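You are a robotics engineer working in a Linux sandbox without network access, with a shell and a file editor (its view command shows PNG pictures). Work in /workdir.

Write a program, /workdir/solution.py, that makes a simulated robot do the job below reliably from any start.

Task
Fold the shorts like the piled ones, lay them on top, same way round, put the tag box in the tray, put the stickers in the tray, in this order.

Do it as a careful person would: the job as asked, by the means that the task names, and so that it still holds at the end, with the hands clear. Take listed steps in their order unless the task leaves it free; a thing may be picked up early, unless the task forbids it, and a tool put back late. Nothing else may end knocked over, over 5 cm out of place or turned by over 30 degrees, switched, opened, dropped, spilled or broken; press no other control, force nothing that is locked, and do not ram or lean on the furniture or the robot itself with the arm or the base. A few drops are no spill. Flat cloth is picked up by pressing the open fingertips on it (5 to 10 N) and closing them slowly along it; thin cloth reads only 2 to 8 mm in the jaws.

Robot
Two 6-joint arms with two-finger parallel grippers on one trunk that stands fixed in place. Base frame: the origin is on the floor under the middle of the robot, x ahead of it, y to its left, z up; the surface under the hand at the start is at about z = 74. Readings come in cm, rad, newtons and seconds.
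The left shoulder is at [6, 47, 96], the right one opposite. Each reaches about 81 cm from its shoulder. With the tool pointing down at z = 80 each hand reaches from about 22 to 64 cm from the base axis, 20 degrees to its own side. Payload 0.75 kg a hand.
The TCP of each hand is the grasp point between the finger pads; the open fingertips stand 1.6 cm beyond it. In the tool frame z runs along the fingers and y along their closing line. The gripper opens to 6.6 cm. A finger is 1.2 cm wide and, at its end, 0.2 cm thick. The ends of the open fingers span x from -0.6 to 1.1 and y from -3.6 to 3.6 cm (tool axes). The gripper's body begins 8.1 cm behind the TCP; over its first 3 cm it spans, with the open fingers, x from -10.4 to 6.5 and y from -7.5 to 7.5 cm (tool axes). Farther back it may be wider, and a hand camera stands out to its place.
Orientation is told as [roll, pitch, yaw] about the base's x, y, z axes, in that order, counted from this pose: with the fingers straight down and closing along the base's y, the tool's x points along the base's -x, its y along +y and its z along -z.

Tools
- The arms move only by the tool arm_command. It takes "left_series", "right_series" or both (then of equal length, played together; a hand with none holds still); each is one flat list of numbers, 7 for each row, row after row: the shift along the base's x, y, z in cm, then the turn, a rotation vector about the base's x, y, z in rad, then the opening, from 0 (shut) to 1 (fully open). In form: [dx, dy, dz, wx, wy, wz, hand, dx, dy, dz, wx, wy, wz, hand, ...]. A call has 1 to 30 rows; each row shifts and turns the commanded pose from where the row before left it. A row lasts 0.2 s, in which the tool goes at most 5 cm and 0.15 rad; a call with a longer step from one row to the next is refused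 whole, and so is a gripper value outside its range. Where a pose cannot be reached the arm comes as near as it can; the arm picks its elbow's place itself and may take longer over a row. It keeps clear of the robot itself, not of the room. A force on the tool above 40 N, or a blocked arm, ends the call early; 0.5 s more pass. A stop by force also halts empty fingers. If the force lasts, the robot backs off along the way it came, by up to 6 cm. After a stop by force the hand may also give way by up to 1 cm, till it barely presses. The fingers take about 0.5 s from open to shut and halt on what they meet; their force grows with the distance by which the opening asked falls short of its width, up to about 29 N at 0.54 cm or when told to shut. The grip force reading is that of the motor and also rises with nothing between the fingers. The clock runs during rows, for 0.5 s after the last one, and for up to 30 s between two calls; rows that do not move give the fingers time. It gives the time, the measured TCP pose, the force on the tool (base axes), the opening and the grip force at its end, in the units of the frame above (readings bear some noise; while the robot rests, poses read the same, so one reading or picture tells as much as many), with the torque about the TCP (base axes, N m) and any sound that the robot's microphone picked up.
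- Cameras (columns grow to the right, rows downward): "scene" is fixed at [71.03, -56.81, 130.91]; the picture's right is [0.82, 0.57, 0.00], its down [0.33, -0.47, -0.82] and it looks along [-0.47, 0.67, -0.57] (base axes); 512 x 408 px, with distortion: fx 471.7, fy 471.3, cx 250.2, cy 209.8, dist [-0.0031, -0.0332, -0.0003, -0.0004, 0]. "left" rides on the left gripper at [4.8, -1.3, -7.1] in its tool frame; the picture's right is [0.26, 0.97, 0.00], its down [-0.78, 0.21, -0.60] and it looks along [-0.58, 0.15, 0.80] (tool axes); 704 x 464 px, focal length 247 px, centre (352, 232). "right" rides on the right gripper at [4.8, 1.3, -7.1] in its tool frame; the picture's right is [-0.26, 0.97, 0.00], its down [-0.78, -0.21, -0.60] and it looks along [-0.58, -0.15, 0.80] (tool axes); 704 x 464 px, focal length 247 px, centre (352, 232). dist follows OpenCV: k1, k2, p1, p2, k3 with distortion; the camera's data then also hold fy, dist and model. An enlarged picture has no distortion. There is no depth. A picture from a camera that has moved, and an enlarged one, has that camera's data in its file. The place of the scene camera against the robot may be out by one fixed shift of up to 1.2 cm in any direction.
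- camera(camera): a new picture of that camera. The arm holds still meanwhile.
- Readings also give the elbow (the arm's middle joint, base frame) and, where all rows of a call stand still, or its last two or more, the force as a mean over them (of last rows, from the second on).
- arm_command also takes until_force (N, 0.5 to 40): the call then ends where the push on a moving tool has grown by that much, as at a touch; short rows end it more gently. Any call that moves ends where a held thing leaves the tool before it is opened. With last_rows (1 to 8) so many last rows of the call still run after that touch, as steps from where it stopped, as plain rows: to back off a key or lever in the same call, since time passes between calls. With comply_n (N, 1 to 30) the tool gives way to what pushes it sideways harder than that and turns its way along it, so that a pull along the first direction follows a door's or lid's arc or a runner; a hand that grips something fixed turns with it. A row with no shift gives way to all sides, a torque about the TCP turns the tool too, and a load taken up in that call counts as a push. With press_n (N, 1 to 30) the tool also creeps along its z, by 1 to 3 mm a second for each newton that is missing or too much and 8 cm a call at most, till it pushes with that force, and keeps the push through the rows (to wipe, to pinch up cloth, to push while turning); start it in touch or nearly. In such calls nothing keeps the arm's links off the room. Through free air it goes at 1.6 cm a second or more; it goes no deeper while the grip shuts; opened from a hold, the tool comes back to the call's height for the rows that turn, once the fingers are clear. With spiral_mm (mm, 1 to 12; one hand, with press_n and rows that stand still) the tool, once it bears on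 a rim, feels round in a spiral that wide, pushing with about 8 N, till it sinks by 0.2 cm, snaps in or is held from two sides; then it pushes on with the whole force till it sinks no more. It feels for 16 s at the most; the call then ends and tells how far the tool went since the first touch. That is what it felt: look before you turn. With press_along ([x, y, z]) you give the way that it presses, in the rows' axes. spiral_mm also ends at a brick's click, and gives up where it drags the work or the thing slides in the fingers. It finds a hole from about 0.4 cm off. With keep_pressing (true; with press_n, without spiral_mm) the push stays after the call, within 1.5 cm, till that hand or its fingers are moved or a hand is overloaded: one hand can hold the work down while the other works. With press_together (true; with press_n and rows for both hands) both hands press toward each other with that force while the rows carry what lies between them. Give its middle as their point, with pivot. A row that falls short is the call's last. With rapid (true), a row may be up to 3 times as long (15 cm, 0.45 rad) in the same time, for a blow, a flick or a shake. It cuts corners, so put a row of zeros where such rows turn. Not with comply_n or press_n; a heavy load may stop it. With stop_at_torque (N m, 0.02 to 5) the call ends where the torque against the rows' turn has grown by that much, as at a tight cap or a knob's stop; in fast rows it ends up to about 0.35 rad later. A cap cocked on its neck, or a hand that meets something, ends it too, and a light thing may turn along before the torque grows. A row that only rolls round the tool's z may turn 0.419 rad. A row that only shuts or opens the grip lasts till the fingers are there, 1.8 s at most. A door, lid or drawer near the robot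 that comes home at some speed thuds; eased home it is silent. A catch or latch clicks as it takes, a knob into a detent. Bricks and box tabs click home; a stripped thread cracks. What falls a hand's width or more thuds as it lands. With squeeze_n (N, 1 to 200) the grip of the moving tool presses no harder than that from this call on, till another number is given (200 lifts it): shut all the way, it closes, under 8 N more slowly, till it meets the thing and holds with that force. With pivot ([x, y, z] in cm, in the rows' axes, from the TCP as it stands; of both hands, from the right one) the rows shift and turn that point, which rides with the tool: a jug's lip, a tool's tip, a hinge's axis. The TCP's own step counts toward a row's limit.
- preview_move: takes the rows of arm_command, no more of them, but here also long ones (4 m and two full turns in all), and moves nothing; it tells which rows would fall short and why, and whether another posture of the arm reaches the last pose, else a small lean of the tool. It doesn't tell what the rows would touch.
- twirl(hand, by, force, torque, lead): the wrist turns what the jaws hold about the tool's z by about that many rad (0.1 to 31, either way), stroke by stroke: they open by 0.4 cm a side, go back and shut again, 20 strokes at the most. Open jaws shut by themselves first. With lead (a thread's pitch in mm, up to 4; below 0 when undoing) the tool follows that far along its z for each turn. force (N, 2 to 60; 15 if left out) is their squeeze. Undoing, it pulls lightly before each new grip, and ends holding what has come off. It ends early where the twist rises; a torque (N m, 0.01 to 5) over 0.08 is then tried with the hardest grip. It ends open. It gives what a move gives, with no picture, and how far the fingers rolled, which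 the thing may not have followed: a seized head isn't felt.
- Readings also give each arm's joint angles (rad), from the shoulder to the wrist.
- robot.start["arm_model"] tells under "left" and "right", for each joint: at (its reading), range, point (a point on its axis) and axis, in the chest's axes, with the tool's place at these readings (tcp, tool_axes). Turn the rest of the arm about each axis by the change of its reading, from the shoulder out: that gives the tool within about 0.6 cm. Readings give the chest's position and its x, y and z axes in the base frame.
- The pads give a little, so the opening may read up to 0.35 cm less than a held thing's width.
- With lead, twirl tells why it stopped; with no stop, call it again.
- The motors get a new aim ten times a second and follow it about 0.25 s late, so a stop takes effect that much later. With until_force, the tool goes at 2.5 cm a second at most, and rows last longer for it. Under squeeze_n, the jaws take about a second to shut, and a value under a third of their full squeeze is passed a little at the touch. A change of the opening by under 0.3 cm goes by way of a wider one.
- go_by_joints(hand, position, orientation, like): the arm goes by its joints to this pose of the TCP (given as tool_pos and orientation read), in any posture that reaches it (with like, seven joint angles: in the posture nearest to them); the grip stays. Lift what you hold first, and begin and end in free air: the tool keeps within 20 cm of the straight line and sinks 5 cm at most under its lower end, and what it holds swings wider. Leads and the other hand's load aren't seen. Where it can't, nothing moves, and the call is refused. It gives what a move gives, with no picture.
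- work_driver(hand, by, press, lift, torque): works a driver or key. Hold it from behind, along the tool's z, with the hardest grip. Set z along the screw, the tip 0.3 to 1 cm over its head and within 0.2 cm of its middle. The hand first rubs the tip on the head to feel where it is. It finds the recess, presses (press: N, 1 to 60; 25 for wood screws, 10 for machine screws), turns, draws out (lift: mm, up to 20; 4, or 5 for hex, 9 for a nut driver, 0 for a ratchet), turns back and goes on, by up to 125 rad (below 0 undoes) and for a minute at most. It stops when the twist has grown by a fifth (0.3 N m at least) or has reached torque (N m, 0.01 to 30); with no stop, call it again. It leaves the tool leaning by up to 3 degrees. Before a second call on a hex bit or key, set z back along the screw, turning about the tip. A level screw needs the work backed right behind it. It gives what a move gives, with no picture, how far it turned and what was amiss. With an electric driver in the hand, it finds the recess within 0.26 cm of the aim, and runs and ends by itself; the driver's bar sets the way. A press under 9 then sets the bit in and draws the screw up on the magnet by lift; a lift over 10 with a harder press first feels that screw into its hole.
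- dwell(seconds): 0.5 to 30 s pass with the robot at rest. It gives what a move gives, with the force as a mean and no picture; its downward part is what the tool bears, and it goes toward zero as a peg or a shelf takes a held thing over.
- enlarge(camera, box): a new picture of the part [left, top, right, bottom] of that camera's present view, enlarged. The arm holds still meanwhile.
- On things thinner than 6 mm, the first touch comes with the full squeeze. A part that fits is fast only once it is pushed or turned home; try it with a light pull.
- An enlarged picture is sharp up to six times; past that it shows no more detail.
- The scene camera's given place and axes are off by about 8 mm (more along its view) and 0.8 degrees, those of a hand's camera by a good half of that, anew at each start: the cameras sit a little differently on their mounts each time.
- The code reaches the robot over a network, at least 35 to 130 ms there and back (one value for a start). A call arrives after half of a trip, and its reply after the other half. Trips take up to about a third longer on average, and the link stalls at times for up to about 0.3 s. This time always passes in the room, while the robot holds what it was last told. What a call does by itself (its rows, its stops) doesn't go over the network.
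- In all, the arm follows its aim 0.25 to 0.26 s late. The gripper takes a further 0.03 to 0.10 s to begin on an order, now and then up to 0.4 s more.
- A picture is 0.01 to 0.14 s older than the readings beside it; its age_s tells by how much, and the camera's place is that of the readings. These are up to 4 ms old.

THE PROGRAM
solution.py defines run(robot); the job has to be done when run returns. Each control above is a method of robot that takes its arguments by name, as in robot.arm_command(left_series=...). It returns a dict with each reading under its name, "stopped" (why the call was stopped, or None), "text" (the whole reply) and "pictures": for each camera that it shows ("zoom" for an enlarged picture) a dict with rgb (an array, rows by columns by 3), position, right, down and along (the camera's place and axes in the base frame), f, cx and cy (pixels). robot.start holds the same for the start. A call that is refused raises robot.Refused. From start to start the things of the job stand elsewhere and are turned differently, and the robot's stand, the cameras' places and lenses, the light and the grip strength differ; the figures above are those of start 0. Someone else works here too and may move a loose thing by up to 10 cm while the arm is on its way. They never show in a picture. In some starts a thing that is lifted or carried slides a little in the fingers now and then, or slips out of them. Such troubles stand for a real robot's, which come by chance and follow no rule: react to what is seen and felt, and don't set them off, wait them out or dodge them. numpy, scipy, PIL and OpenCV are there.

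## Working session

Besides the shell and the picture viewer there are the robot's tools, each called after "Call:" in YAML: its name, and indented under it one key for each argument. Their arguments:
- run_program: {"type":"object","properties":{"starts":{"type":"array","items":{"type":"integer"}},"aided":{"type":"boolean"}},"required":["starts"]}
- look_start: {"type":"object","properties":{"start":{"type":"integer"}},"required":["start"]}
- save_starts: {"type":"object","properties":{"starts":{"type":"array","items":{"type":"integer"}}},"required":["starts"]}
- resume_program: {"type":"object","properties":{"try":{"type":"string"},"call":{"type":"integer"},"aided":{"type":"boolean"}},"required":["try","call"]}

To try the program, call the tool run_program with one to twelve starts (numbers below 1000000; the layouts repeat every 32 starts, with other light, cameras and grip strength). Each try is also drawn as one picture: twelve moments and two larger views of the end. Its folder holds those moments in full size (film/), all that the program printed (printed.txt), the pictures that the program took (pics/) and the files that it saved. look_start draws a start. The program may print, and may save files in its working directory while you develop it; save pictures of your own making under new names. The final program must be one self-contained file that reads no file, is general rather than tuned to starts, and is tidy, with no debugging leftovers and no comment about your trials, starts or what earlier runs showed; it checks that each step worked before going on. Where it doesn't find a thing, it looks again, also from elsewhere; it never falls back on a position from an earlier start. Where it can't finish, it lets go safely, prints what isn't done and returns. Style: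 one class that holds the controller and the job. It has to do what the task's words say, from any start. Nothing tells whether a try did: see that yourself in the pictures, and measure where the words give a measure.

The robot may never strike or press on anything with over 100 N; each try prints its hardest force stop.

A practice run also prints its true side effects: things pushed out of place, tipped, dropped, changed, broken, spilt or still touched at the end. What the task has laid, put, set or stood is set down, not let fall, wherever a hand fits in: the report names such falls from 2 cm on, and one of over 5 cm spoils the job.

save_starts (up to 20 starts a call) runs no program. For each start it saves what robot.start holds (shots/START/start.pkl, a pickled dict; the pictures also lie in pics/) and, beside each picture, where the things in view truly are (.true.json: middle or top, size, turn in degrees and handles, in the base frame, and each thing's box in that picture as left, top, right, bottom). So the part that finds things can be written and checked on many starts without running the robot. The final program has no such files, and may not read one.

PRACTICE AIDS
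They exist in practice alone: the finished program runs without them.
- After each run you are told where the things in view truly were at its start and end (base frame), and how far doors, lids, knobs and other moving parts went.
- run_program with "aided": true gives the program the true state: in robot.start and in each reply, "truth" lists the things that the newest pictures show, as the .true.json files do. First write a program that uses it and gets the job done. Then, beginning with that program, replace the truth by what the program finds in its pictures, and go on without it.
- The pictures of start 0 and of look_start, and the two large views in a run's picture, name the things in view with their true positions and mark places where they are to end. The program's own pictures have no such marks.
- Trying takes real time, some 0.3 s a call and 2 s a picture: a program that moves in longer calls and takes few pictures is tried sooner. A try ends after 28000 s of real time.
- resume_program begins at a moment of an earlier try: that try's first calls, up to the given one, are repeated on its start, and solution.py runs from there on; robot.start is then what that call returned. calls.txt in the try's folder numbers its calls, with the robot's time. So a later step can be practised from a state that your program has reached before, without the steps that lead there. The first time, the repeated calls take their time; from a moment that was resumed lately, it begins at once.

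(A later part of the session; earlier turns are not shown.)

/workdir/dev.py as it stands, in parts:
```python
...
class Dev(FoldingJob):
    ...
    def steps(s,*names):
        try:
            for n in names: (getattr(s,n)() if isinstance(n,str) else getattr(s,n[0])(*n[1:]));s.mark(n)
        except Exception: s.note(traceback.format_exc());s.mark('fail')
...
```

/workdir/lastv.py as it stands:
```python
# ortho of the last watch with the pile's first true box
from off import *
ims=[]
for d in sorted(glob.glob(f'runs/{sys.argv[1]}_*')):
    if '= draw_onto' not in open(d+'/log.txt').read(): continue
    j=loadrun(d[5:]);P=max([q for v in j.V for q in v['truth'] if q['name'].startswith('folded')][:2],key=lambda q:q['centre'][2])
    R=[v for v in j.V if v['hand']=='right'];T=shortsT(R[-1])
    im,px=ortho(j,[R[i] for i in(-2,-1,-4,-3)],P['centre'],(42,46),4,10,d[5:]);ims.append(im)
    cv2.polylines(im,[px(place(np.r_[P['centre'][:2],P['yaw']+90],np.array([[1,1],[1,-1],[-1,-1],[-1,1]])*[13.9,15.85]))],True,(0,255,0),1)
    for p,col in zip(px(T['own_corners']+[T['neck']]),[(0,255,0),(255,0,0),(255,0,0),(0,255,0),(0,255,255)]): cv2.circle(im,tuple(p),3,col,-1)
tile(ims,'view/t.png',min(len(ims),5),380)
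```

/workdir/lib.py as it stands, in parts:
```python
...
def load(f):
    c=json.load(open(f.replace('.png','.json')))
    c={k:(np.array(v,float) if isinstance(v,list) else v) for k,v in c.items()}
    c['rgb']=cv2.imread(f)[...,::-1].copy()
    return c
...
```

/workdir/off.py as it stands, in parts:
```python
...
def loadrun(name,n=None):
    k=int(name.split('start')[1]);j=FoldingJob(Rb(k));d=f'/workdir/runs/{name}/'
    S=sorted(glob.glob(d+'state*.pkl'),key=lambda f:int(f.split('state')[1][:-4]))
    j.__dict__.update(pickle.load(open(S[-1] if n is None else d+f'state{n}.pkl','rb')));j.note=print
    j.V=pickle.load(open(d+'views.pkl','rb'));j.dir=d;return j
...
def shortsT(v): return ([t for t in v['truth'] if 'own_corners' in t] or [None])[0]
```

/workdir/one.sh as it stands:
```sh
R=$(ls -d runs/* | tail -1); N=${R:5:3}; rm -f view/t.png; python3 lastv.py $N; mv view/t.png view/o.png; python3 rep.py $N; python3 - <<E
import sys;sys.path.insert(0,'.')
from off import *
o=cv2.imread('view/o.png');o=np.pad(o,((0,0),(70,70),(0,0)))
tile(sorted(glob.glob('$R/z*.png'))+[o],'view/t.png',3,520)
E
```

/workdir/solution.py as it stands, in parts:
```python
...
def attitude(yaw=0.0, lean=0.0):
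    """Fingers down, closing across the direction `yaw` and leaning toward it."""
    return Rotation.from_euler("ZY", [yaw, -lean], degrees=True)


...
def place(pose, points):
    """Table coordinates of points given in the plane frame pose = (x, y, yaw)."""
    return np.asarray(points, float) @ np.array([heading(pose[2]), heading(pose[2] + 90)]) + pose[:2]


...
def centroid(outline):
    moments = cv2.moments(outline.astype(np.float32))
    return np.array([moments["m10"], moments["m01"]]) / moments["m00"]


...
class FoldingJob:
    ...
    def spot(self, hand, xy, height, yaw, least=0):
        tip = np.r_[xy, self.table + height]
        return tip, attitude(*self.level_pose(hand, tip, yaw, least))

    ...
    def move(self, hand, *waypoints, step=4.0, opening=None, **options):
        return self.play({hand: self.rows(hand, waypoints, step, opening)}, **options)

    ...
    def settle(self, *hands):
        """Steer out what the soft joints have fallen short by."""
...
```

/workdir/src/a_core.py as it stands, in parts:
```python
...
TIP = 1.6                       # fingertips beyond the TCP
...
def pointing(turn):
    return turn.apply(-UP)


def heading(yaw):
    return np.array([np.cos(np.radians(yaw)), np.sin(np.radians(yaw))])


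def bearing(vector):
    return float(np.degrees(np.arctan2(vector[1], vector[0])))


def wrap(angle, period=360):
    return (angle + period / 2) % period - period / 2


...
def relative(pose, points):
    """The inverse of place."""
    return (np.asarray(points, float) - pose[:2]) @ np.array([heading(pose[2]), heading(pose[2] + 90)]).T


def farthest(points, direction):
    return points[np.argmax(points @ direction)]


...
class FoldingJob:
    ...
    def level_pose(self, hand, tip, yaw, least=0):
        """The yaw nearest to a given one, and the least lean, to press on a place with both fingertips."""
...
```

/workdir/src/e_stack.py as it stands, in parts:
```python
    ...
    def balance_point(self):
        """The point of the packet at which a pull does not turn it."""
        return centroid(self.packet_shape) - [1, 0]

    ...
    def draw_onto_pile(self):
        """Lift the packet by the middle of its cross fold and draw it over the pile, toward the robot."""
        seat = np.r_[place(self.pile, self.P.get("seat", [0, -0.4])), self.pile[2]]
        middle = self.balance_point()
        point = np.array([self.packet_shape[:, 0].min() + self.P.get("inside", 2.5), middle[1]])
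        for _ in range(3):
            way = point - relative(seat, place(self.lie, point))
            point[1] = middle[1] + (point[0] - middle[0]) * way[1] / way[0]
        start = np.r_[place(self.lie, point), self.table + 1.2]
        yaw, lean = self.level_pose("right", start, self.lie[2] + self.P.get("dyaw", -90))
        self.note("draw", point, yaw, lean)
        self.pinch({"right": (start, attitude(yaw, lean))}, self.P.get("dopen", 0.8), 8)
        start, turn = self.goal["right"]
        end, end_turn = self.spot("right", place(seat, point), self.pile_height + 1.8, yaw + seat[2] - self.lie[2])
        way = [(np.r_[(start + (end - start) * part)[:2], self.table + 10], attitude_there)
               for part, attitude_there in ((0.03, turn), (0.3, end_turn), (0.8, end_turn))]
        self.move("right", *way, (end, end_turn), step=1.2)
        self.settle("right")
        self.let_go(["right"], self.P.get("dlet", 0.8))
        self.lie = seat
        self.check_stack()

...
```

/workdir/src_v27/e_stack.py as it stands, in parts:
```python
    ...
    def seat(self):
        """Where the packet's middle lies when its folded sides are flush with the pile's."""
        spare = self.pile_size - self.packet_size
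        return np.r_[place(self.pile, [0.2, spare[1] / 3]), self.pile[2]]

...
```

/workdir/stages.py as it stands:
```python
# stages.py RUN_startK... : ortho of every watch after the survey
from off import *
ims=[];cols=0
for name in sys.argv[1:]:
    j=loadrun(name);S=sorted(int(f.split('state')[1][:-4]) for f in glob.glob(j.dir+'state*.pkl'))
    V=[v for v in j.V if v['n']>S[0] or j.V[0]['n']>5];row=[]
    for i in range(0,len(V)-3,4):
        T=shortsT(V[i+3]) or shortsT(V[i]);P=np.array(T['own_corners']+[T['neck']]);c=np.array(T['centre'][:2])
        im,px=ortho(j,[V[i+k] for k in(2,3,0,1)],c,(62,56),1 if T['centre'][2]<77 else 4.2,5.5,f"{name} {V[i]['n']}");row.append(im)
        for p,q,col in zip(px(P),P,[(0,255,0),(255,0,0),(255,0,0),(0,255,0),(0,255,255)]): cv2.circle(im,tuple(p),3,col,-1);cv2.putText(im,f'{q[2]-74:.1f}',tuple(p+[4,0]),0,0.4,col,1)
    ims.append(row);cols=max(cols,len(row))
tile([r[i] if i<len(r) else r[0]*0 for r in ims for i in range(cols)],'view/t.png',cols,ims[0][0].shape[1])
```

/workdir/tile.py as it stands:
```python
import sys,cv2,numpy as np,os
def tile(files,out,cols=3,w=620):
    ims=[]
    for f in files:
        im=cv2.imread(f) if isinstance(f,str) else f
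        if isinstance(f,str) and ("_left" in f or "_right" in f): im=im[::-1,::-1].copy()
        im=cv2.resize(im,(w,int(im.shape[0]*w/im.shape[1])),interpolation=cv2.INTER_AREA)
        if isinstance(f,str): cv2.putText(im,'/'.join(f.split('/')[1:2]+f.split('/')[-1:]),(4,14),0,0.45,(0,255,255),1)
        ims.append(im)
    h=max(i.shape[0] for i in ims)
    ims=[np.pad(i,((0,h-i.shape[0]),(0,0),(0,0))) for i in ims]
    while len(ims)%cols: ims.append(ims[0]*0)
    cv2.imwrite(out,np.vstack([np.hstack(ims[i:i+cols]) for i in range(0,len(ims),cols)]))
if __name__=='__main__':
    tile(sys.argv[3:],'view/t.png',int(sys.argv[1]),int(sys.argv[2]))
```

Call:
run_program:
  starts: [0,1,14,16,17,21,23,25,26,28]
  aided: true

```text
start 0: the program ran to its end; ended at 392 s after 250 calls; force stops 0; side effects: none; picture: runs/030_start0/film.png
truly, at the start (base frame, cm): red shorts middle [48.8, -23.0, 74.3], its own corners (two of the hem, then the upper outer ends) [[25.0, 8.7, 74.6], [25.0, -54.7, 74.6], [73.0, -42.8, 74.7], [72.9, -3.5, 75.1]], the middle of its top edge [73.0, -23.0, 74.2], 100% lying open; tag box middle [33.8, 28.2, 75.4], turned 61.0 degrees; order tray top [48.0, 21.0, 74.4], turned -90.0 degrees; stickers middle [29.5, 12.9, 75.3], turned 176.0 degrees; tray middle [48.0, 21.0, 76.0], turned -90.0 degrees
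truly, at the end (base frame, cm): red shorts middle [40.8, -70.1, 78.2], its own corners (two of the hem, then the upper outer ends) [[50.4, -86.6, 76.5], [50.4, -86.4, 78.8], [53.2, -77.4, 77.9], [52.5, -76.7, 79.6]], the middle of its top edge [54.7, -58.2, 78.5], 28% lying open; tag box middle [33.8, 28.2, 75.4], turned 61.0 degrees; order tray top [48.0, 21.0, 74.4], turned -90.0 degrees; stickers middle [29.5, 12.9, 75.3], turned 176.0 degrees; tray middle [48.0, 21.0, 76.0], turned -90.0 degrees

start 1: the program ran to its end; ended at 433 s after 278 calls; force stops 0; side effects: none; picture: runs/030_start1/film.png
truly, at the start (base frame, cm): red shorts middle [53.8, -28.0, 74.3], its own corners (two of the hem, then the upper outer ends) [[30.0, 3.7, 74.6], [30.0, -59.7, 74.6], [78.0, -47.8, 74.7], [77.9, -8.5, 75.1]], the middle of its top edge [78.0, -28.0, 74.2], 100% lying open; tag box middle [31.6, 14.6, 75.4], turned 27.0 degrees; order tray top [53.0, 16.0, 74.4], turned -90.0 degrees; stickers middle [40.9, 11.5, 75.3], turned 91.0 degrees; tray middle [53.0, 16.0, 76.0], turned -90.0 degrees
truly, at the end (base frame, cm): red shorts middle [49.1, -75.4, 78.1], its own corners (two of the hem, then the upper outer ends) [[58.4, -90.4, 77.6], [60.2, -91.0, 77.6], [63.8, -80.8, 77.6], [63.5, -79.4, 79.3]], the middle of its top edge [61.7, -61.2, 77.7], 29% lying open; tag box middle [31.6, 14.6, 75.4], turned 27.0 degrees; order tray top [53.0, 16.0, 74.4], turned -90.0 degrees; stickers middle [40.9, 11.5, 75.3], turned 91.0 degrees

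start 14: the program ran to its end; ended at 353 s after 239 calls; force stops 0; side effects: none; picture: runs/030_start14/film.png
truly, at the start (base frame, cm): red shorts middle [48.8, -38.0, 74.3], its own corners (two of the hem, then the upper outer ends) [[25.0, -6.3, 74.6], [25.0, -69.7, 74.6], [73.0, -57.8, 74.7], [72.9, -18.5, 75.1]], the middle of its top edge [73.0, -38.0, 74.2], 100% lying open; tag box middle [33.0, 21.7, 75.4], turned 142.0 degrees; order tray top [48.0, 6.0, 74.4], turned -90.0 degrees; stickers middle [34.6, -0.9, 75.3], turned 122.0 degrees; tray middle [48.0, 6.0, 76.0], turned -90.0 degrees
truly, at the end (base frame, cm): red shorts middle [40.1, -84.2, 78.0], its own corners (two of the hem, then the upper outer ends) [[52.2, -98.4, 77.5], [53.1, -97.7, 78.2], [56.2, -84.1, 77.6], [54.9, -86.0, 79.0]], the middle of its top edge [50.4, -67.8, 78.2], 31% lying open; tag box middle [33.0, 21.7, 75.4], turned 142.0 degrees; order tray top [48.0, 6.0, 74.4], turned -90.0 degrees; stickers middle [34.6, -0.9, 75.3], turned 122.0 degrees

start 16: the program ran to its end; ended at 390 s after 245 calls; force stops 0; side effects: none; picture: runs/030_start16/film.png
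truly, at the start (base frame, cm): red shorts middle [43.8, -33.0, 74.3], its own corners (two of the hem, then the upper outer ends) [[20.0, -1.3, 74.6], [20.0, -64.7, 74.6], [68.0, -52.8, 74.7], [67.9, -13.5, 75.1]], the middle of its top edge [68.0, -33.0, 74.2], 100% lying open; tag box middle [38.2, 24.6, 75.4], turned -177.0 degrees; order tray top [43.0, 11.0, 74.4], turned -90.0 degrees; stickers middle [23.7, 16.9, 75.3], turned 84.0 degrees; tray middle [43.0, 11.0, 76.0], turned -90.0 degrees
truly, at the end (base frame, cm): red shorts middle [33.4, -80.0, 78.1], its own corners (two of the hem, then the upper outer ends) [[40.1, -97.1, 77.0], [40.7, -97.2, 78.2], [47.3, -86.4, 77.5], [45.5, -87.8, 79.0]], the middle of its top edge [48.7, -69.0, 79.5], 30% lying open; tag box middle [38.2, 24.6, 75.4], turned -177.0 degrees; order tray top [43.0, 11.0, 74.4], turned -90.0 degrees; stickers middle [23.7, 16.9, 75.3], turned 84.0 degrees

start 17: the program ran to its end; ended at 375 s after 245 calls; force stops 0; side effects: none; picture: runs/030_start17/film.png
truly, at the start (base frame, cm): red shorts middle [48.8, -33.0, 74.3], its own corners (two of the hem, then the upper outer ends) [[25.0, -1.3, 74.6], [25.0, -64.7, 74.6], [73.0, -52.8, 74.7], [72.9, -13.5, 75.1]], the middle of its top edge [73.0, -33.0, 74.2], 100% lying open; tag box middle [32.5, 17.0, 75.4], turned -133.0 degrees; order tray top [48.0, 11.0, 74.4], turned -90.0 degrees; stickers middle [35.4, 4.8, 75.3], turned 6.0 degrees; tray middle [48.0, 11.0, 76.0], turned -90.0 degrees
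truly, at the end (base frame, cm): red shorts middle [45.0, -79.3, 78.1], its own corners (two of the hem, then the upper outer ends) [[57.8, -90.7, 77.3], [58.8, -91.9, 79.0], [61.7, -79.4, 77.8], [59.8, -80.5, 79.1]], the middle of its top edge [54.9, -63.0, 75.4], 30% lying open; tag box middle [32.5, 17.0, 75.4], turned -133.0 degrees; order tray top [48.0, 11.0, 74.4], turned -90.0 degrees; stickers middle [35.4, 4.8, 75.3], turned 6.0 degrees

start 21: the program ran to its end; ended at 372 s after 253 calls; force stops 0; side effects: none; picture: runs/030_start21/film.png
truly, at the start (base frame, cm): red shorts middle [48.8, -18.0, 74.3], its own corners (two of the hem, then the upper outer ends) [[25.0, 13.7, 74.6], [25.0, -49.7, 74.6], [73.0, -37.8, 74.7], [72.9, 1.5, 75.1]], the middle of its top edge [73.0, -18.0, 74.2], 100% lying open; tag box middle [28.6, 39.3, 75.4], turned -65.0 degrees; order tray top [48.0, 26.0, 74.4], turned -90.0 degrees; stickers middle [26.4, 25.8, 75.3], turned -14.0 degrees; tray middle [48.0, 26.0, 76.0], turned -90.0 degrees
truly, at the end (base frame, cm): red shorts middle [40.6, -65.7, 78.2], its own corners (two of the hem, then the upper outer ends) [[50.5, -81.3, 77.1], [51.6, -81.7, 77.7], [54.0, -71.2, 77.6], [53.5, -71.7, 78.9]], the middle of its top edge [54.2, -52.4, 78.7], 29% lying open; tag box middle [28.6, 39.3, 75.4], turned -65.0 degrees; order tray top [48.0, 26.0, 74.4], turned -90.0 degrees; stickers middle [26.4, 25.8, 75.3], turned -14.0 degrees; tray middle [48.0, 26.0, 76.0], turned -90.0 degrees; folded red shorts middle [43.0, -67.3, 76.4], turned -83.0 degrees

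start 23: the program ran to its end; ended at 388 s after 257 calls; force stops 0; side effects: none; picture: runs/030_start23/film.png
truly, at the start (base frame, cm): red shorts middle [53.8, -18.0, 74.3], its own corners (two of the hem, then the upper outer ends) [[30.0, 13.7, 74.6], [30.0, -49.7, 74.6], [78.0, -37.8, 74.7], [77.9, 1.5, 75.1]], the middle of its top edge [78.0, -18.0, 74.2], 100% lying open; tag box middle [37.6, 37.5, 75.4], turned -171.0 degrees; order tray top [53.0, 26.0, 74.4], turned -90.0 degrees; stickers middle [35.3, 24.2, 75.3], turned 133.0 degrees; tray middle [53.0, 26.0, 76.0], turned -90.0 degrees
truly, at the end (base frame, cm): red shorts middle [45.2, -65.2, 78.2], its own corners (two of the hem, then the upper outer ends) [[54.6, -78.9, 77.7], [56.9, -79.1, 78.8], [61.0, -67.6, 77.6], [60.7, -68.9, 78.7]], the middle of its top edge [57.8, -49.9, 78.2], 30% lying open; tag box middle [37.6, 37.5, 75.4], turned -171.0 degrees; order tray top [53.0, 26.0, 74.4], turned -90.0 degrees; stickers middle [35.3, 24.2, 75.3], turned 133.0 degrees; tray middle [53.0, 26.0, 76.0], turned -90.0 degrees

start 25: the program ran to its end; ended at 395 s after 250 calls; force stops 0; side effects: none; picture: runs/030_start25/film.png
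truly, at the start (base frame, cm): red shorts middle [53.8, -28.0, 74.3], its own corners (two of the hem, then the upper outer ends) [[30.0, 3.7, 74.6], [30.0, -59.7, 74.6], [78.0, -47.8, 74.7], [77.9, -8.5, 75.1]], the middle of its top edge [78.0, -28.0, 74.2], 100% lying open; tag box middle [38.6, 24.1, 75.4], turned 49.0 degrees; order tray top [53.0, 16.0, 74.4], turned -90.0 degrees; stickers middle [38.6, 11.6, 75.3], turned -79.0 degrees; tray middle [53.0, 16.0, 76.0], turned -90.0 degrees
truly, at the end (base frame, cm): red shorts middle [48.0, -73.9, 78.1], its own corners (two of the hem, then the upper outer ends) [[57.9, -87.8, 77.3], [59.6, -89.2, 77.3], [63.4, -79.4, 77.7], [62.1, -77.8, 79.0]], the middle of its top edge [61.1, -59.9, 78.0], 30% lying open; tag box middle [38.6, 24.1, 75.4], turned 49.0 degrees; order tray top [53.0, 16.0, 74.4], turned -90.0 degrees; stickers middle [38.6, 11.6, 75.3], turned -79.0 degrees

start 26: the program ran to its end; ended at 368 s after 247 calls; force stops 0; side effects: none; picture: runs/030_start26/film.png
truly, at the start (base frame, cm): red shorts middle [48.8, -38.0, 74.3], its own corners (two of the hem, then the upper outer ends) [[25.0, -6.3, 74.6], [25.0, -69.7, 74.6], [73.0, -57.8, 74.7], [72.9, -18.5, 75.1]], the middle of its top edge [73.0, -38.0, 74.2], 100% lying open; tag box middle [34.4, 12.5, 75.4], turned 113.0 degrees; order tray top [48.0, 6.0, 74.4], turned -90.0 degrees; stickers middle [32.5, 2.0, 75.3], turned 33.0 degrees; tray middle [48.0, 6.0, 76.0], turned -90.0 degrees
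truly, at the end (base frame, cm): red shorts middle [41.2, -83.9, 78.0], its own corners (two of the hem, then the upper outer ends) [[51.9, -98.7, 77.3], [52.7, -97.9, 78.6], [57.4, -86.1, 77.6], [56.0, -87.8, 79.1]], the middle of its top edge [53.4, -69.3, 77.4], 30% lying open; tag box middle [34.4, 12.5, 75.4], turned 113.0 degrees; order tray top [48.0, 6.0, 74.4], turned -90.0 degrees; stickers middle [32.5, 2.0, 75.3], turned 33.0 degrees

start 28: the program ran to its end; ended at 388 s after 260 calls; force stops 0; side effects: none; picture: runs/030_start28/film.png
truly, at the start (base frame, cm): red shorts middle [43.8, -18.0, 74.3], its own corners (two of the hem, then the upper outer ends) [[20.0, 13.7, 74.6], [20.0, -49.7, 74.6], [68.0, -37.8, 74.7], [67.9, 1.5, 75.0]], the middle of its top edge [68.0, -18.0, 74.2], 100% lying open; tag box middle [23.8, 18.0, 75.4], turned -86.0 degrees; order tray top [43.0, 26.0, 74.4], turned -90.0 degrees; stickers middle [27.6, 40.4, 75.3], turned 147.0 degrees; tray middle [43.0, 26.0, 76.0], turned -90.0 degrees
truly, at the end (base frame, cm): red shorts middle [37.1, -65.0, 78.3], its own corners (two of the hem, then the upper outer ends) [[47.1, -78.4, 76.1], [48.1, -81.7, 76.7], [50.3, -71.5, 78.3], [46.5, -71.6, 80.3]], the middle of its top edge [50.6, -54.2, 80.2], 29% lying open; tag box middle [23.8, 18.0, 75.4], turned -86.0 degrees; order tray top [43.0, 26.0, 74.4], turned -90.0 degrees; stickers middle [27.6, 40.4, 75.3], turned 147.0 degrees; tray middle [43.0, 26.0, 76.0], turned -90.0 degrees; folded red shorts middle [37.6, -66.7, 76.4], turned -88.0 degrees; folded red shorts middle [36.9, -68.1, 74.8], turned -92.0 degrees
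```

```bash
cd /workdir; python3 rep.py 030 | cut -c1-220; python3 lastv.py 030
```

```text
start0 {} A [1. 0.6 1.9] B [-0.5 1.2 1.9] top 2.5 pk [26.7 30.5] 
    hem [9.1 -13.1] [9.1 -12.9] waist [11.1 -3.6] [10.3 -3. ] neck [10.9 15.6] fold [-13.8 14.8] [-13.2 -9.8] OUT far/left/near/right [-2.8 -0.2 -0.1 -2.8] h 3.4 0.28
start1 {} A [1.3 0.4 2.1] B [-0.4 1.4 2.3] top 2.4 pk [26.9 30.7] 
    hem [6.3 -11.7] [8.1 -12.3] waist [11.7 -2.1] [11.4 -0.7] neck [9.6 17.5] fold [-15.3 14.5] [-13.4 -10.1] OUT far/left/near/right [-2.2 1.7 1.4 -3.6] h 3.4 0.29
start14 {} A [1. 0.3 2.5] B [-1.2 -1.1 2.2] top 2.7 pk [28.4 31.3] 
    hem [7.9 -12.2] [8.9 -11.6] waist [13.8 1.4] [12.3 -0.3] neck [10.4 18.3] fold [-15.8 13.9] [-12. -11.6] OUT far/left/near/right [-0.1 3.1 1.9 -3.6] h 3.5 0.31
start16 {} A [1.2 0.4 1.9] B [-0.9 -1.1 2.2] top 2.4 pk [27.1 30.8] 
    hem [6. -14.1] [6.6 -14.2] waist [12.1 -2.8] [10.4 -4.3] neck [11.6 14.7] fold [-14.7 14.2] [-14.7 -11.7] OUT far/left/near/right [-1.8 -0.4 0.8 -1.7] h 3.8 0.3
start17 {} A [0.4 1.7 2.4] B [-1.5 0.3 2.1] top 2.7 pk [28.5 30.4] 
    hem [9.7 -7.6] [10.7 -8.9] waist [14.2 3.5] [12.2 2.5] neck [8.3 20.2] fold [-17.7 12.7] [-9.3 -11.4] OUT far/left/near/right [0.3 4.3 3.8 -4.4] h 3.9 0.3
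start21 {} A [1.6 0.6 1.7] B [-0.5 -0.2 1.9] top 2.5 pk [27.3 30.2] 
    hem [5.3 -14.8] [6.4 -15.3] waist [10. -5.2] [9.5 -5.6] neck [12.5 13.5] fold [-12.9 15.9] [-15.6 -10.2] OUT far/left/near/right [-1.4 0. 1.7 -0.6] h 3.5 0.29
start23 {} A [3.1 1.7 3. ] B [-0.4 -0.5 2.3] top 4.0 pk [27.9 30.6] 
    hem [6.8 -10.6] [9.1 -10.8] waist [13.2 0.7] [12.9 -0.6] neck [10. 18.4] fold [-15.1 14. ] [-11.5 -12.1] OUT far/left/near/right [-0.7 2.8 1.2 -3.7] h 4.6 0.3
    ! [119] STOP stopped in row 3 (right hand): the held thing left the tool; the commanded pose is now the measured one stopped in row 3 (right hand): the 
start25 {} A [1.6 1.1 2.1] B [-0.7 2. 2.2] top 2.4 pk [27.2 29.9] 
    hem [7.2 -10.9] [8.9 -12.4] waist [12.9 -2.6] [11.6 -1. ] neck [10.9 16.9] fold [-15.4 14.1] [-12.6 -11.2] OUT far/left/near/right [-1. 1.1 1.5 -3.5] h 3.3 0.3
    ! [152] STOP stopped in row 3 (left hand): the held thing left the tool; the commanded pose is now the measured one stopped in row 3 (left hand): the he
start26 {} A [1.2 0.3 2.2] B [-0.8 -0.8 2.3] top 2.9 pk [28.2 29.8] 
    hem [8.2 -10. ] [8.9 -9.2] waist [13.2 2.8] [11.9 1. ] neck [8.6 19.4] fold [-17.2 14.2] [-12. -11.2] OUT far/left/near/right [-0.7 4.1 3.3 -4.6] h 3.1 0.3
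start28 {} A [2.2 4.2 3.3] B [-1.8 1.6 2.3] top 3.2 pk [27.  30.5] 
    hem [9.5 -11.8] [10.5 -15.1] waist [12.7 -4.9] [8.9 -5. ] neck [13. 12.4] fold [-11. 15.] [-9.9 -13.2] OUT far/left/near/right [-0.6 -0.9 -2.9 -0.7] h 4.3 0.29
    ! [160] STOP stopped in row 3 (left hand): the held thing left the tool; the commanded pose is now the measured one stopped in row 3 (left hand): the he
```

View /workdir/view/t.png

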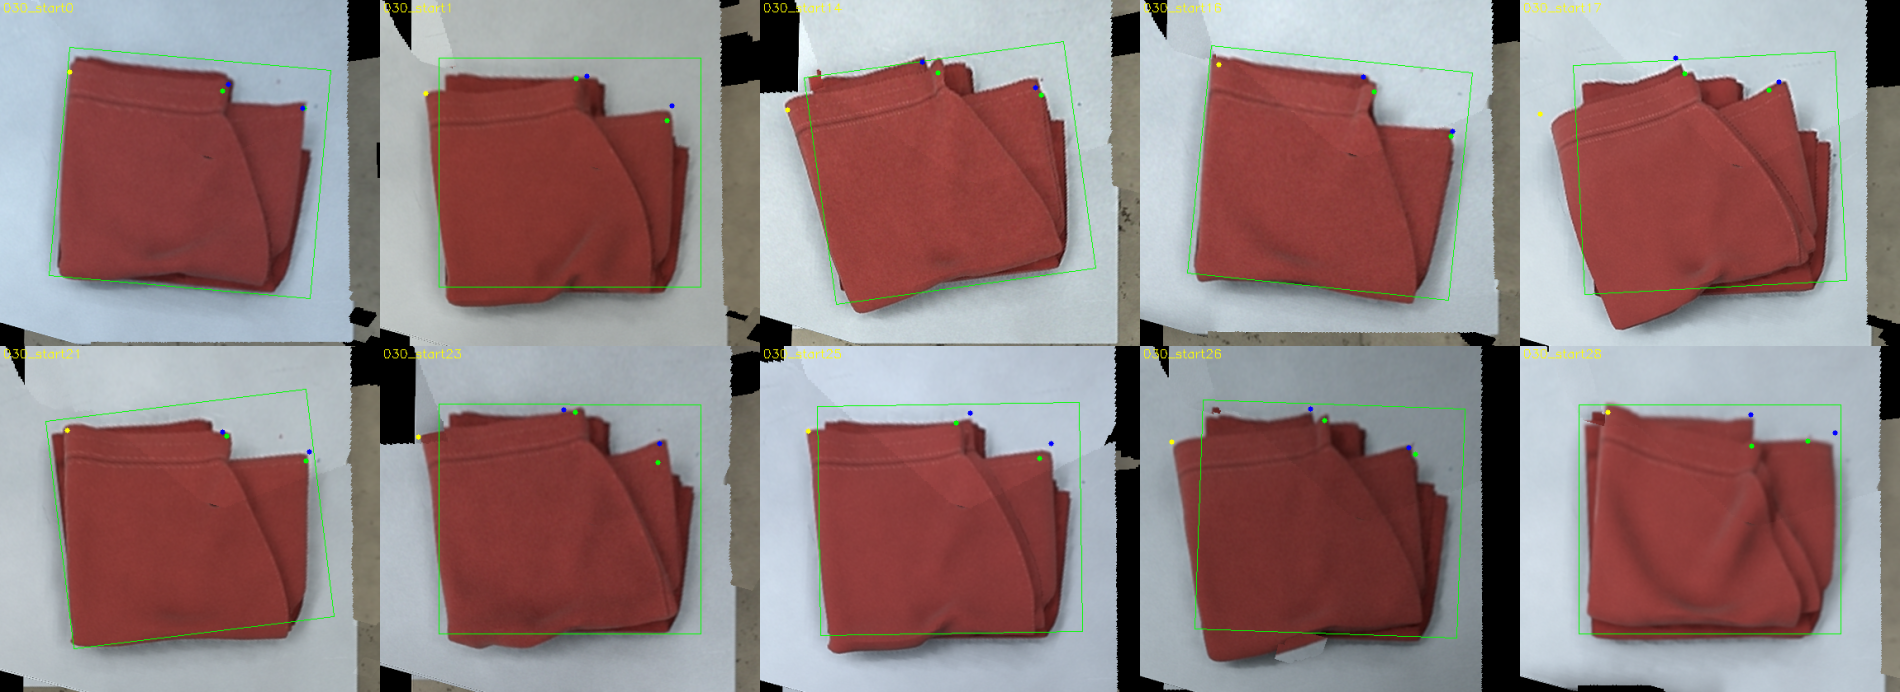

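```bash
cd /workdir && cat > dstat.py <<'E'
from off import *
import re
np.set_printoptions(precision=1)
for d in sorted(sum([glob.glob(f'runs/{r}*') for r in sys.argv[1:]],[])):
    L=open(d+'/log.txt').read();M={m[1]:int(m[0]) for m in re.findall(r'\[(\d+)\] ===== (\S+)',L)}
    if 'draw_onto_pile' not in M: continue
    j=loadrun(d[5:],M['bring_behind_pile']);T=lambda n:[shortsT(v) for v in j.V if v['n']<=M[n] and shortsT(v)][-1]
    pts=lambda t:np.array(t['own_corners'][1:]+[t['neck']])[:,:2]
    a=relative(j.lie,pts(T('bring_behind_pile')));b=relative(j.pile,pts(T('draw_onto_pile')))
    ca=relative(j.lie,T('bring_behind_pile')['centre'][:2]);cb=relative(j.pile,T('draw_onto_pile')['centre'][:2])
    w=[float(m[1]) for m in re.findall(r'\[(\d+)\]   \. r tip.* w (\S+)',L) if M['bring_behind_pile']<int(m[0]) and 0.05<float(m[1])<1.9]
    print(d[5:],'pre',np.r_[relative(j.pile,j.lie[:2]),j.lie[2]-j.pile[2]],re.findall(r'draw (\[.*)',L)[-1],'w',w[1:3],'mass c',ca,'->',cb-ca,'far pts moved',(b-a).mean(0),'edge yaw',round(wrap(bearing(b[3]-b[1])-bearing(a[3]-a[1])),1))
E
python3 dstat.py 029 030; grep -E "^\[(22[0-9]|23[0-5])\]" runs/030_start17/log.txt | cut -c1-140 | grep -v " T " | tail -16
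```

```text
029_start8 pre [29.7  0.2  1.4] [-11.2   1.1] -85.61 0 w [0.8, 0.77] mass c [-1.5  1.6] -> [-0.7 -0.4] far pts moved [-1.2 -0.8] edge yaw -3.0
030_start0 pre [30.  -0.1  1.6] [-11.1   1.1] -89.5 23 w [1.03, 0.97] mass c [-1.9  1.6] -> [-0.2  0.2] far pts moved [-1.   0.8] edge yaw 1.5
030_start1 pre [29.5  0.9  2.4] [-11.    0.7] -46.33 46 w [0.87, 0.81] mass c [-0.9  1.3] -> [-1.4  1.1] far pts moved [-1.5  2.4] edge yaw 6.2
030_start14 pre [30.2 -0.   2.4] [-11.5   1.3] -74.62 40 w [0.89, 0.81] mass c [-2.2  1.9] -> [-0.7  1.2] far pts moved [-0.7  3.3] edge yaw 8.0
030_start16 pre [29.9 -0.2  1.3] [-11.1   1.1] -96.0 5 w [1.06, 0.95] mass c [-1.1  1.6] -> [-1.  -0.3] far pts moved [-1.5 -0.2] edge yaw -1.1
030_start17 pre [30.5  0.   2.2] [-11.4   1.3] -63.42 42 w [0.71, 0.77] mass c [-1.2  2.3] -> [-0.4  1.7] far pts moved [-0.6  4.9] edge yaw 15.3
030_start21 pre [29.3 -0.7  0.9] [-11.2   1.2] -83.5 0 w [0.82, 0.86] mass c [-1.4  1.5] -> [-0.9 -0.5] far pts moved [-2.1 -1.4] edge yaw -5.8
030_start23 pre [30.4 -0.2  2.2] [-11.4   1.3] -70.25 29 w [0.99, 0.92] mass c [-1.9  2.1] -> [-0.8  0.7] far pts moved [-0.9  2.7] edge yaw 6.8
030_start25 pre [29.6  0.   1.9] [-11.2   1.2] -58.73 43 w [0.83, 0.81] mass c [-1.1  1.6] -> [-0.6  0.9] far pts moved [-0.8  2.3] edge yaw 6.8
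030_start26 pre [29.9  0.1  3.5] [-11.6   1.4] -68.26 46 w [0.88, 0.8] mass c [-1.5  1.7] -> [-1.2  1.9] far pts moved [-1.3  4.6] edge yaw 12.4
030_start28 pre [29.5 -0.4  1.4] [-11.    1.1] -87.85 0 w [0.62, 0.49] mass c [-0.7  2.2] -> [ 1.  -0.9] far pts moved [-0.4 -1.7] edge yaw -3.4
[220]   . r tip [ 65.5 -81.6  76. ] goal [ 65.6 -81.7  77.2] F [9.9, -4.3, -4.7] w 5.3  
[221]   . r tip [ 65.5 -81.6  76.7] goal [ 65.6 -81.7  77.2] F [16.9, -5.4, -6.2] w 5.3  
[222]   . r tip [ 65.9 -81.8  75.8] goal [ 65.6 -81.7  75.8] F [-11.6, 5.1, 5.4] w 5.3 8 
[223]   . r tip [ 66.2 -81.9  75.7] goal [ 65.6 -81.7  75.7] F [-6.2, 2.6, 8.4] w 5.29 8 
[224]   . r tip [ 66.3 -82.   75.6] goal [ 65.6 -81.7  75.6] F [-8.0, 3.5, 10.1] w 5.29 8 
[225]   . r tip [ 66.8 -82.   75.6] goal [ 65.6 -81.7  75.6] F [-4.9, 3.2, 11.1] w 0.71 8 
[226]   . r tip [ 66.8 -82.   75.6] goal [ 65.6 -81.7  75.6] F [-4.8, 1.9, 10.7] w 0.71  
[228]   . r tip [ 37.9 -82.   78.7] goal [ 35.3 -82.9  79.1] F [11.2, -3.3, 9.9] w 0.77  
[229]   . r tip [ 36.3 -82.7  78.7] goal [ 35.3 -82.9  79.1] F [8.4, -1.0, 7.3] w 0.77  
[230]   . r tip [ 35.3 -83.   78.7] goal [ 35.3 -82.9  79.1] F [9.4, -3.4, 6.1] w 0.75  
[231]   . r tip [ 35.6 -82.9  78.9] goal [ 35.3 -82.9  79.1] F [-0.5, 0.0, 0.0] w 5.29  
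[232]   . r tip [ 33.  -83.3  87. ] goal [ 35.3 -82.9  89.1] F [-0.8, -0.6, -4.3] w 5.29  
[233]   . r tip [ 45.2 -73.2 107.1] goal [ 47.2 -72.4 108. ] F [-8.7, 6.4, -5.9] w 0.0  
[235]   . r tip [ 45.3 -73.3 107.1] goal [ 47.2 -72.4 108. ] F [-8.3, 5.2, -5.0] w 6.6  
```

```bash
cd /workdir && cat > mk3.py <<'E'
# mk3.py experiment.py RUN step : states of all starts of RUN after step, keyed by the right tool's reading
import sys,pickle,glob,re
s=''.join(open(f).read() for f in sorted(glob.glob('src/[a-y]_*.py')))+open('dev.py').read()
S={}
for d in sorted(glob.glob(f'runs/{sys.argv[2]}_*')):
    m=re.search(r'\[(\d+)\] ===== '+sys.argv[3]+r' (\S+)',open(d+'/log.txt').read())
    if m: S[float(m[2])]=(int(d.split('start')[1]),open(f'{d}/state{m[1]}.pkl','rb').read().hex(),int(m[1]));print(d[5:],m[1],end='; ')
s+=f"STATES={S}\ndef resumed(robot):\n    k,*st=STATES[min(STATES,key=lambda t:abs(t-robot.start['time_s']))]\n    return Dev(robot,*st),k\n"
s+=open(sys.argv[1]).read()
compile(s,'solution.py','exec');open('solution.py','w').write(s)
used=set(re.findall(r'self\.(\w+)',s));have=set(re.findall(r'def (\w+)',s))|{n for l in s.split('\n') if ' = ' in l for n in re.findall(r'self\.(\w+)',l.split(' = ')[0])}
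print('undefined:',used-have-{'P'},len(s))
E
python3 - <<'E'
p='/workdir/src/e_stack.py';s=open(p).read()
old=s[s.index('        end, end_turn = self.spot("right", place(seat'):s.index('        self.settle("right")')]
s=s.replace(old,'''        end = np.r_[place(seat, point), self.table + self.pile_height + 1.8]
        end_turn = attitude(yaw + seat[2] - self.lie[2], lean)
        way = [(np.r_[(start + (end - start) * part)[:2], self.table + 10], end_turn) for part in (0.03, 0.8)]
        self.move("right", *way, (end, end_turn), step=1.2)
''')
s=s.replace('        start, turn = self.goal["right"]\n','')
s=s.replace('centroid(self.packet_shape) - [1, 0]','centroid(self.packet_shape) + self.P.get("bal", [-0.5, 0.6])').replace('"seat", [0, -0.4]','"seat", [0.8, -0.4]')
open(p,'w').write(s)
E
cat > x4.py <<'E'
def run(robot):
    j,k=resumed(robot);j.P=dict()
    j.steps('draw_onto_pile','show')
E
python3 mk3.py x4.py 030 bring_behind_pile
```

```text
030_start0 222; 030_start1 248; 030_start14 210; 030_start16 216; 030_start17 217; 030_start21 224; 030_start23 230; 030_start25 222; 030_start26 218; 030_start28 232; undefined: set() 838796
```

Call:
resume_program:
  try: "030_start17"
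  call: 217
  aided: true

```text
start 17: the program ran to its end; ended at 374 s after 28 calls; force stops 0; side effects: none; picture: runs/031_start17/film.png
truly, at the start (base frame, cm): red shorts middle [48.8, -33.0, 74.3], its own corners (two of the hem, then the upper outer ends) [[25.0, -1.3, 74.6], [25.0, -64.7, 74.6], [73.0, -52.8, 74.7], [72.9, -13.5, 75.1]], the middle of its top edge [73.0, -33.0, 74.2], 100% lying open; tag box middle [32.5, 17.0, 75.4], turned -133.0 degrees; order tray top [48.0, 11.0, 74.4], turned -90.0 degrees; stickers middle [35.4, 4.8, 75.3], turned 6.0 degrees; tray middle [48.0, 11.0, 76.0], turned -90.0 degrees
truly, at the end (base frame, cm): red shorts middle [46.6, -80.3, 78.2], its own corners (two of the hem, then the upper outer ends) [[57.9, -93.2, 76.8], [58.8, -94.6, 78.4], [62.7, -83.3, 77.4], [60.5, -84.0, 79.1]], the middle of its top edge [59.0, -65.4, 79.1], 30% lying open; tag box middle [32.5, 17.0, 75.4], turned -133.0 degrees; order tray top [48.0, 11.0, 74.4], turned -90.0 degrees; stickers middle [35.4, 4.8, 75.3], turned 6.0 degrees
```

Call:
resume_program:
  try: "030_start21"
  call: 224
  aided: true

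```text
start 21: the program ran to its end; ended at 373 s after 28 calls; force stops 0; side effects: none; picture: runs/032_start21/film.png
truly, at the start (base frame, cm): red shorts middle [48.8, -18.0, 74.3], its own corners (two of the hem, then the upper outer ends) [[25.0, 13.7, 74.6], [25.0, -49.7, 74.6], [73.0, -37.8, 74.7], [72.9, 1.5, 75.1]], the middle of its top edge [73.0, -18.0, 74.2], 100% lying open; tag box middle [28.6, 39.3, 75.4], turned -65.0 degrees; order tray top [48.0, 26.0, 74.4], turned -90.0 degrees; stickers middle [26.4, 25.8, 75.3], turned -14.0 degrees; tray middle [48.0, 26.0, 76.0], turned -90.0 degrees
truly, at the end (base frame, cm): red shorts middle [41.7, -65.3, 78.2], its own corners (two of the hem, then the upper outer ends) [[52.4, -80.3, 76.8], [53.3, -80.7, 77.4], [55.4, -70.1, 77.6], [54.9, -70.7, 78.9]], the middle of its top edge [54.5, -51.4, 78.7], 30% lying open; tag box middle [28.6, 39.3, 75.4], turned -65.0 degrees; order tray top [48.0, 26.0, 74.4], turned -90.0 degrees; stickers middle [26.4, 25.8, 75.3], turned -14.0 degrees; tray middle [48.0, 26.0, 76.0], turned -90.0 degrees; folded red shorts middle [43.2, -67.3, 76.4], turned -84.0 degrees
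```

```bash
cd /workdir; ls -ld --time-style=full-iso runs/03[12]*; python3 dstat.py 031 032; python3 rep.py 031; python3 rep.py 032
```

```text
drwxr-xr-x 4 agent agent 4096 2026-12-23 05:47:22.904096743 +0000 runs/031_start17
drwxr-xr-x 4 agent agent 4096 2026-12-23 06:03:25.568053511 +0000 runs/032_start21
start17 {} 
    hem [10.3 -10.5] [11.1 -12. ] waist [15.8 -1. ] [13.5 -1.5] neck [13.3 17.1] fold [-13. 15.1] [-9.2 -11.9] OUT far/left/near/right [1.9 1.3 -0.9 -3.8] h 3.7 0.3
start21 {} 
    hem [7.8 -13.9] [8.6 -14.4] waist [11.8 -4.1] [11.3 -4.6] neck [12.9 14.6] fold [-12.5 15.4] [-13.3 -10.9] OUT far/left/near/right [-1. -0.5 -0.6 -1.5] h 3.4 0.3Traceback (most recent call last):
  File "/workdir/dstat.py", line 7, in <module>
    j=loadrun(d[5:],M['bring_behind_pile']);T=lambda n:[shortsT(v) for v in j.V if v['n']<=M[n] and shortsT(v)][-1]
                    ~^^^^^^^^^^^^^^^^^^^^^
KeyError: 'bring_behind_pile'
```

```bash
cd /workdir && cat > dstat.py <<'E'
# dstat.py BASE RUN... : rigid fit of the drawn packet against its wanted seat
from off import *
import re
np.set_printoptions(precision=1)
def marks(d): return {m[1]:int(m[0]) for m in re.findall(r'\[(\d+)\] ===== (\S+)',open(d+'/log.txt').read())}
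def pts(d,step,fr):
    t=[shortsT(v) for v in pickle.load(open(d+'/views.pkl','rb')) if v['n']<=marks(d)[step] and shortsT(v)][-1]
    c=relative(fr,np.array(t['own_corners']+[t['neck']]+t['corners'])[:,:2])
    return np.array([c[1],c[2],c[4],farthest(c,heading(135)),farthest(c,heading(-135))])
for d in sorted(sum([glob.glob(f'runs/{r}*') for r in sys.argv[2:]],[])):
    if 'draw_onto_pile' not in marks(d): continue
    b0=d if 'bring_behind_pile' in marks(d) else 'runs/'+sys.argv[1]+d[8:]
    j=loadrun(b0[5:],marks(b0)['bring_behind_pile']);L=open(d+'/log.txt').read()
    a=pts(b0,'bring_behind_pile',j.lie);b=pts(d,'draw_onto_pile',j.pile);A=a-a.mean(0);B=b-b.mean(0)
    yaw=np.degrees(np.arctan2((A[:,0]*B[:,1]-A[:,1]*B[:,0]).sum(),(A*B).sum()))
    print(d[5:],re.findall(r'draw (\[.*)',L),'shift',(b-a).mean(0),'yaw',round(yaw,1),'size',np.ptp(a,axis=0),'->',np.ptp(b,axis=0))
E
python3 dstat.py 030 029 030 031 032
python3 - <<'E'
p='/workdir/src/e_stack.py';s=open(p).read()
s=s.replace('''        start = np.r_[place(self.lie, point), self.table + 1.2]
        yaw, lean = self.level_pose("right", start, self.lie[2] + self.P.get("dyaw", -90))
''','''        pads = start = np.r_[place(self.lie, point), self.table + 1.2]
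        for _ in range(2):
            yaw, lean = self.level_pose("right", start, self.lie[2] - 90)
            start = pads + TIP * pointing(attitude(yaw, lean)) * [1, 1, 0]
        point = relative(self.lie, start[:2])
''')
open(p,'w').write(s)
E
python3 mk3.py x4.py 030 bring_behind_pile >/dev/null
```

```text
029_start8 ['[-11.2   1.1] -85.61 0'] shift [-1.2 -0.3] yaw -0.8 size [28.5 32.5] -> [27.8 31.5]
030_start0 ['[-11.1   1.1] -89.5 23'] shift [-0.5  0.8] yaw 3.9 size [26.4 30.6] -> [25.1 28.5]
030_start1 ['[-11.    0.7] -46.33 46'] shift [-1.5  1.8] yaw 5.4 size [26.2 30.4] -> [27.3 29.8]
030_start14 ['[-11.5   1.3] -74.62 40'] shift [-0.8  2. ] yaw 9.7 size [27.8 30.5] -> [29.9 30.5]
030_start16 ['[-11.1   1.1] -96.0 5'] shift [-1.3 -0.3] yaw 2.4 size [27.7 30.6] -> [27.1 29. ]
030_start17 ['[-11.4   1.3] -63.42 42'] shift [-0.4  2.5] yaw 17.0 size [28.1 30.6] -> [32.  31.9]
030_start21 ['[-11.2   1.2] -83.5 0'] shift [-1.6 -0.3] yaw -4.3 size [26.3 29.9] -> [27.5 30.7]
030_start23 ['[-11.4   1.3] -70.25 29'] shift [-0.8  1.4] yaw 10.7 size [28.2 31. ] -> [28.6 30.9]
030_start25 ['[-11.2   1.2] -58.73 43'] shift [-0.8  1.4] yaw 6.5 size [26.9 29.3] -> [28.6 29.3]
030_start26 ['[-11.6   1.4] -68.26 46'] shift [-1.4  2.9] yaw 11.4 size [28.5 29.3] -> [30.6 31.1]
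030_start28 ['[-11.    1.1] -87.85 0'] shift [ 1.1 -1.2] yaw 0.2 size [26.9 30.6] -> [24.  30.4]
031_start17 ['[-11.4   1.9] -63.26 40'] shift [1.2 1.1] yaw 7.8 size [28.1 30.6] -> [29.2 29.7]
032_start21 ['[-11.2   1.9] -83.5 0'] shift [-0.4  0.2] yaw -1.4 size [26.3 29.9] -> [26.  29.6]
```

Call:
resume_program:
  try: "030_start17"
  call: 217
  aided: true

```text
start 17: the program ran to its end; ended at 373 s after 27 calls; force stops 0; side effects: none; picture: runs/033_start17/film.png
truly, at the start (base frame, cm): red shorts middle [48.8, -33.0, 74.3], its own corners (two of the hem, then the upper outer ends) [[25.0, -1.3, 74.6], [25.0, -64.7, 74.6], [73.0, -52.8, 74.7], [72.9, -13.5, 75.1]], the middle of its top edge [73.0, -33.0, 74.2], 100% lying open; tag box middle [32.5, 17.0, 75.4], turned -133.0 degrees; order tray top [48.0, 11.0, 74.4], turned -90.0 degrees; stickers middle [35.4, 4.8, 75.3], turned 6.0 degrees; tray middle [48.0, 11.0, 76.0], turned -90.0 degrees
truly, at the end (base frame, cm): red shorts middle [47.3, -80.4, 78.2], its own corners (two of the hem, then the upper outer ends) [[58.8, -93.4, 77.0], [59.4, -94.7, 78.8], [63.1, -83.6, 77.5], [61.1, -84.4, 79.1]], the middle of its top edge [59.3, -65.7, 78.9], 30% lying open; tag box middle [32.5, 17.0, 75.4], turned -133.0 degrees; order tray top [48.0, 11.0, 74.4], turned -90.0 degrees; stickers middle [35.4, 4.8, 75.3], turned 6.0 degrees
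```

```bash
cd /workdir; python3 dstat.py 030 033; bash one.sh; cp view/t.png view/a.png; python3 stages.py 030_start28 030_start23; python3 -c "
import cv2;i=cv2.imread('/workdir/view/t.png');cv2.imwrite('/workdir/view/t.png',i[:,308:308*6])"
```

```text
033_start17 ['[-11.    0.9] -59.76 42'] shift [1.8 1. ] yaw 7.5 size [28.1 30.6] -> [28.8 29. ]
start17 {} 
    hem [10.5 -10.7] [11. -12.] waist [15.5 -1.2] [13.4 -1.8] neck [12.9 16.9] fold [-12.9 15.2] [-9.1 -11.4] OUT far/left/near/right [1.6 1.2 -1. -3.9] h 3.7 0.3
```

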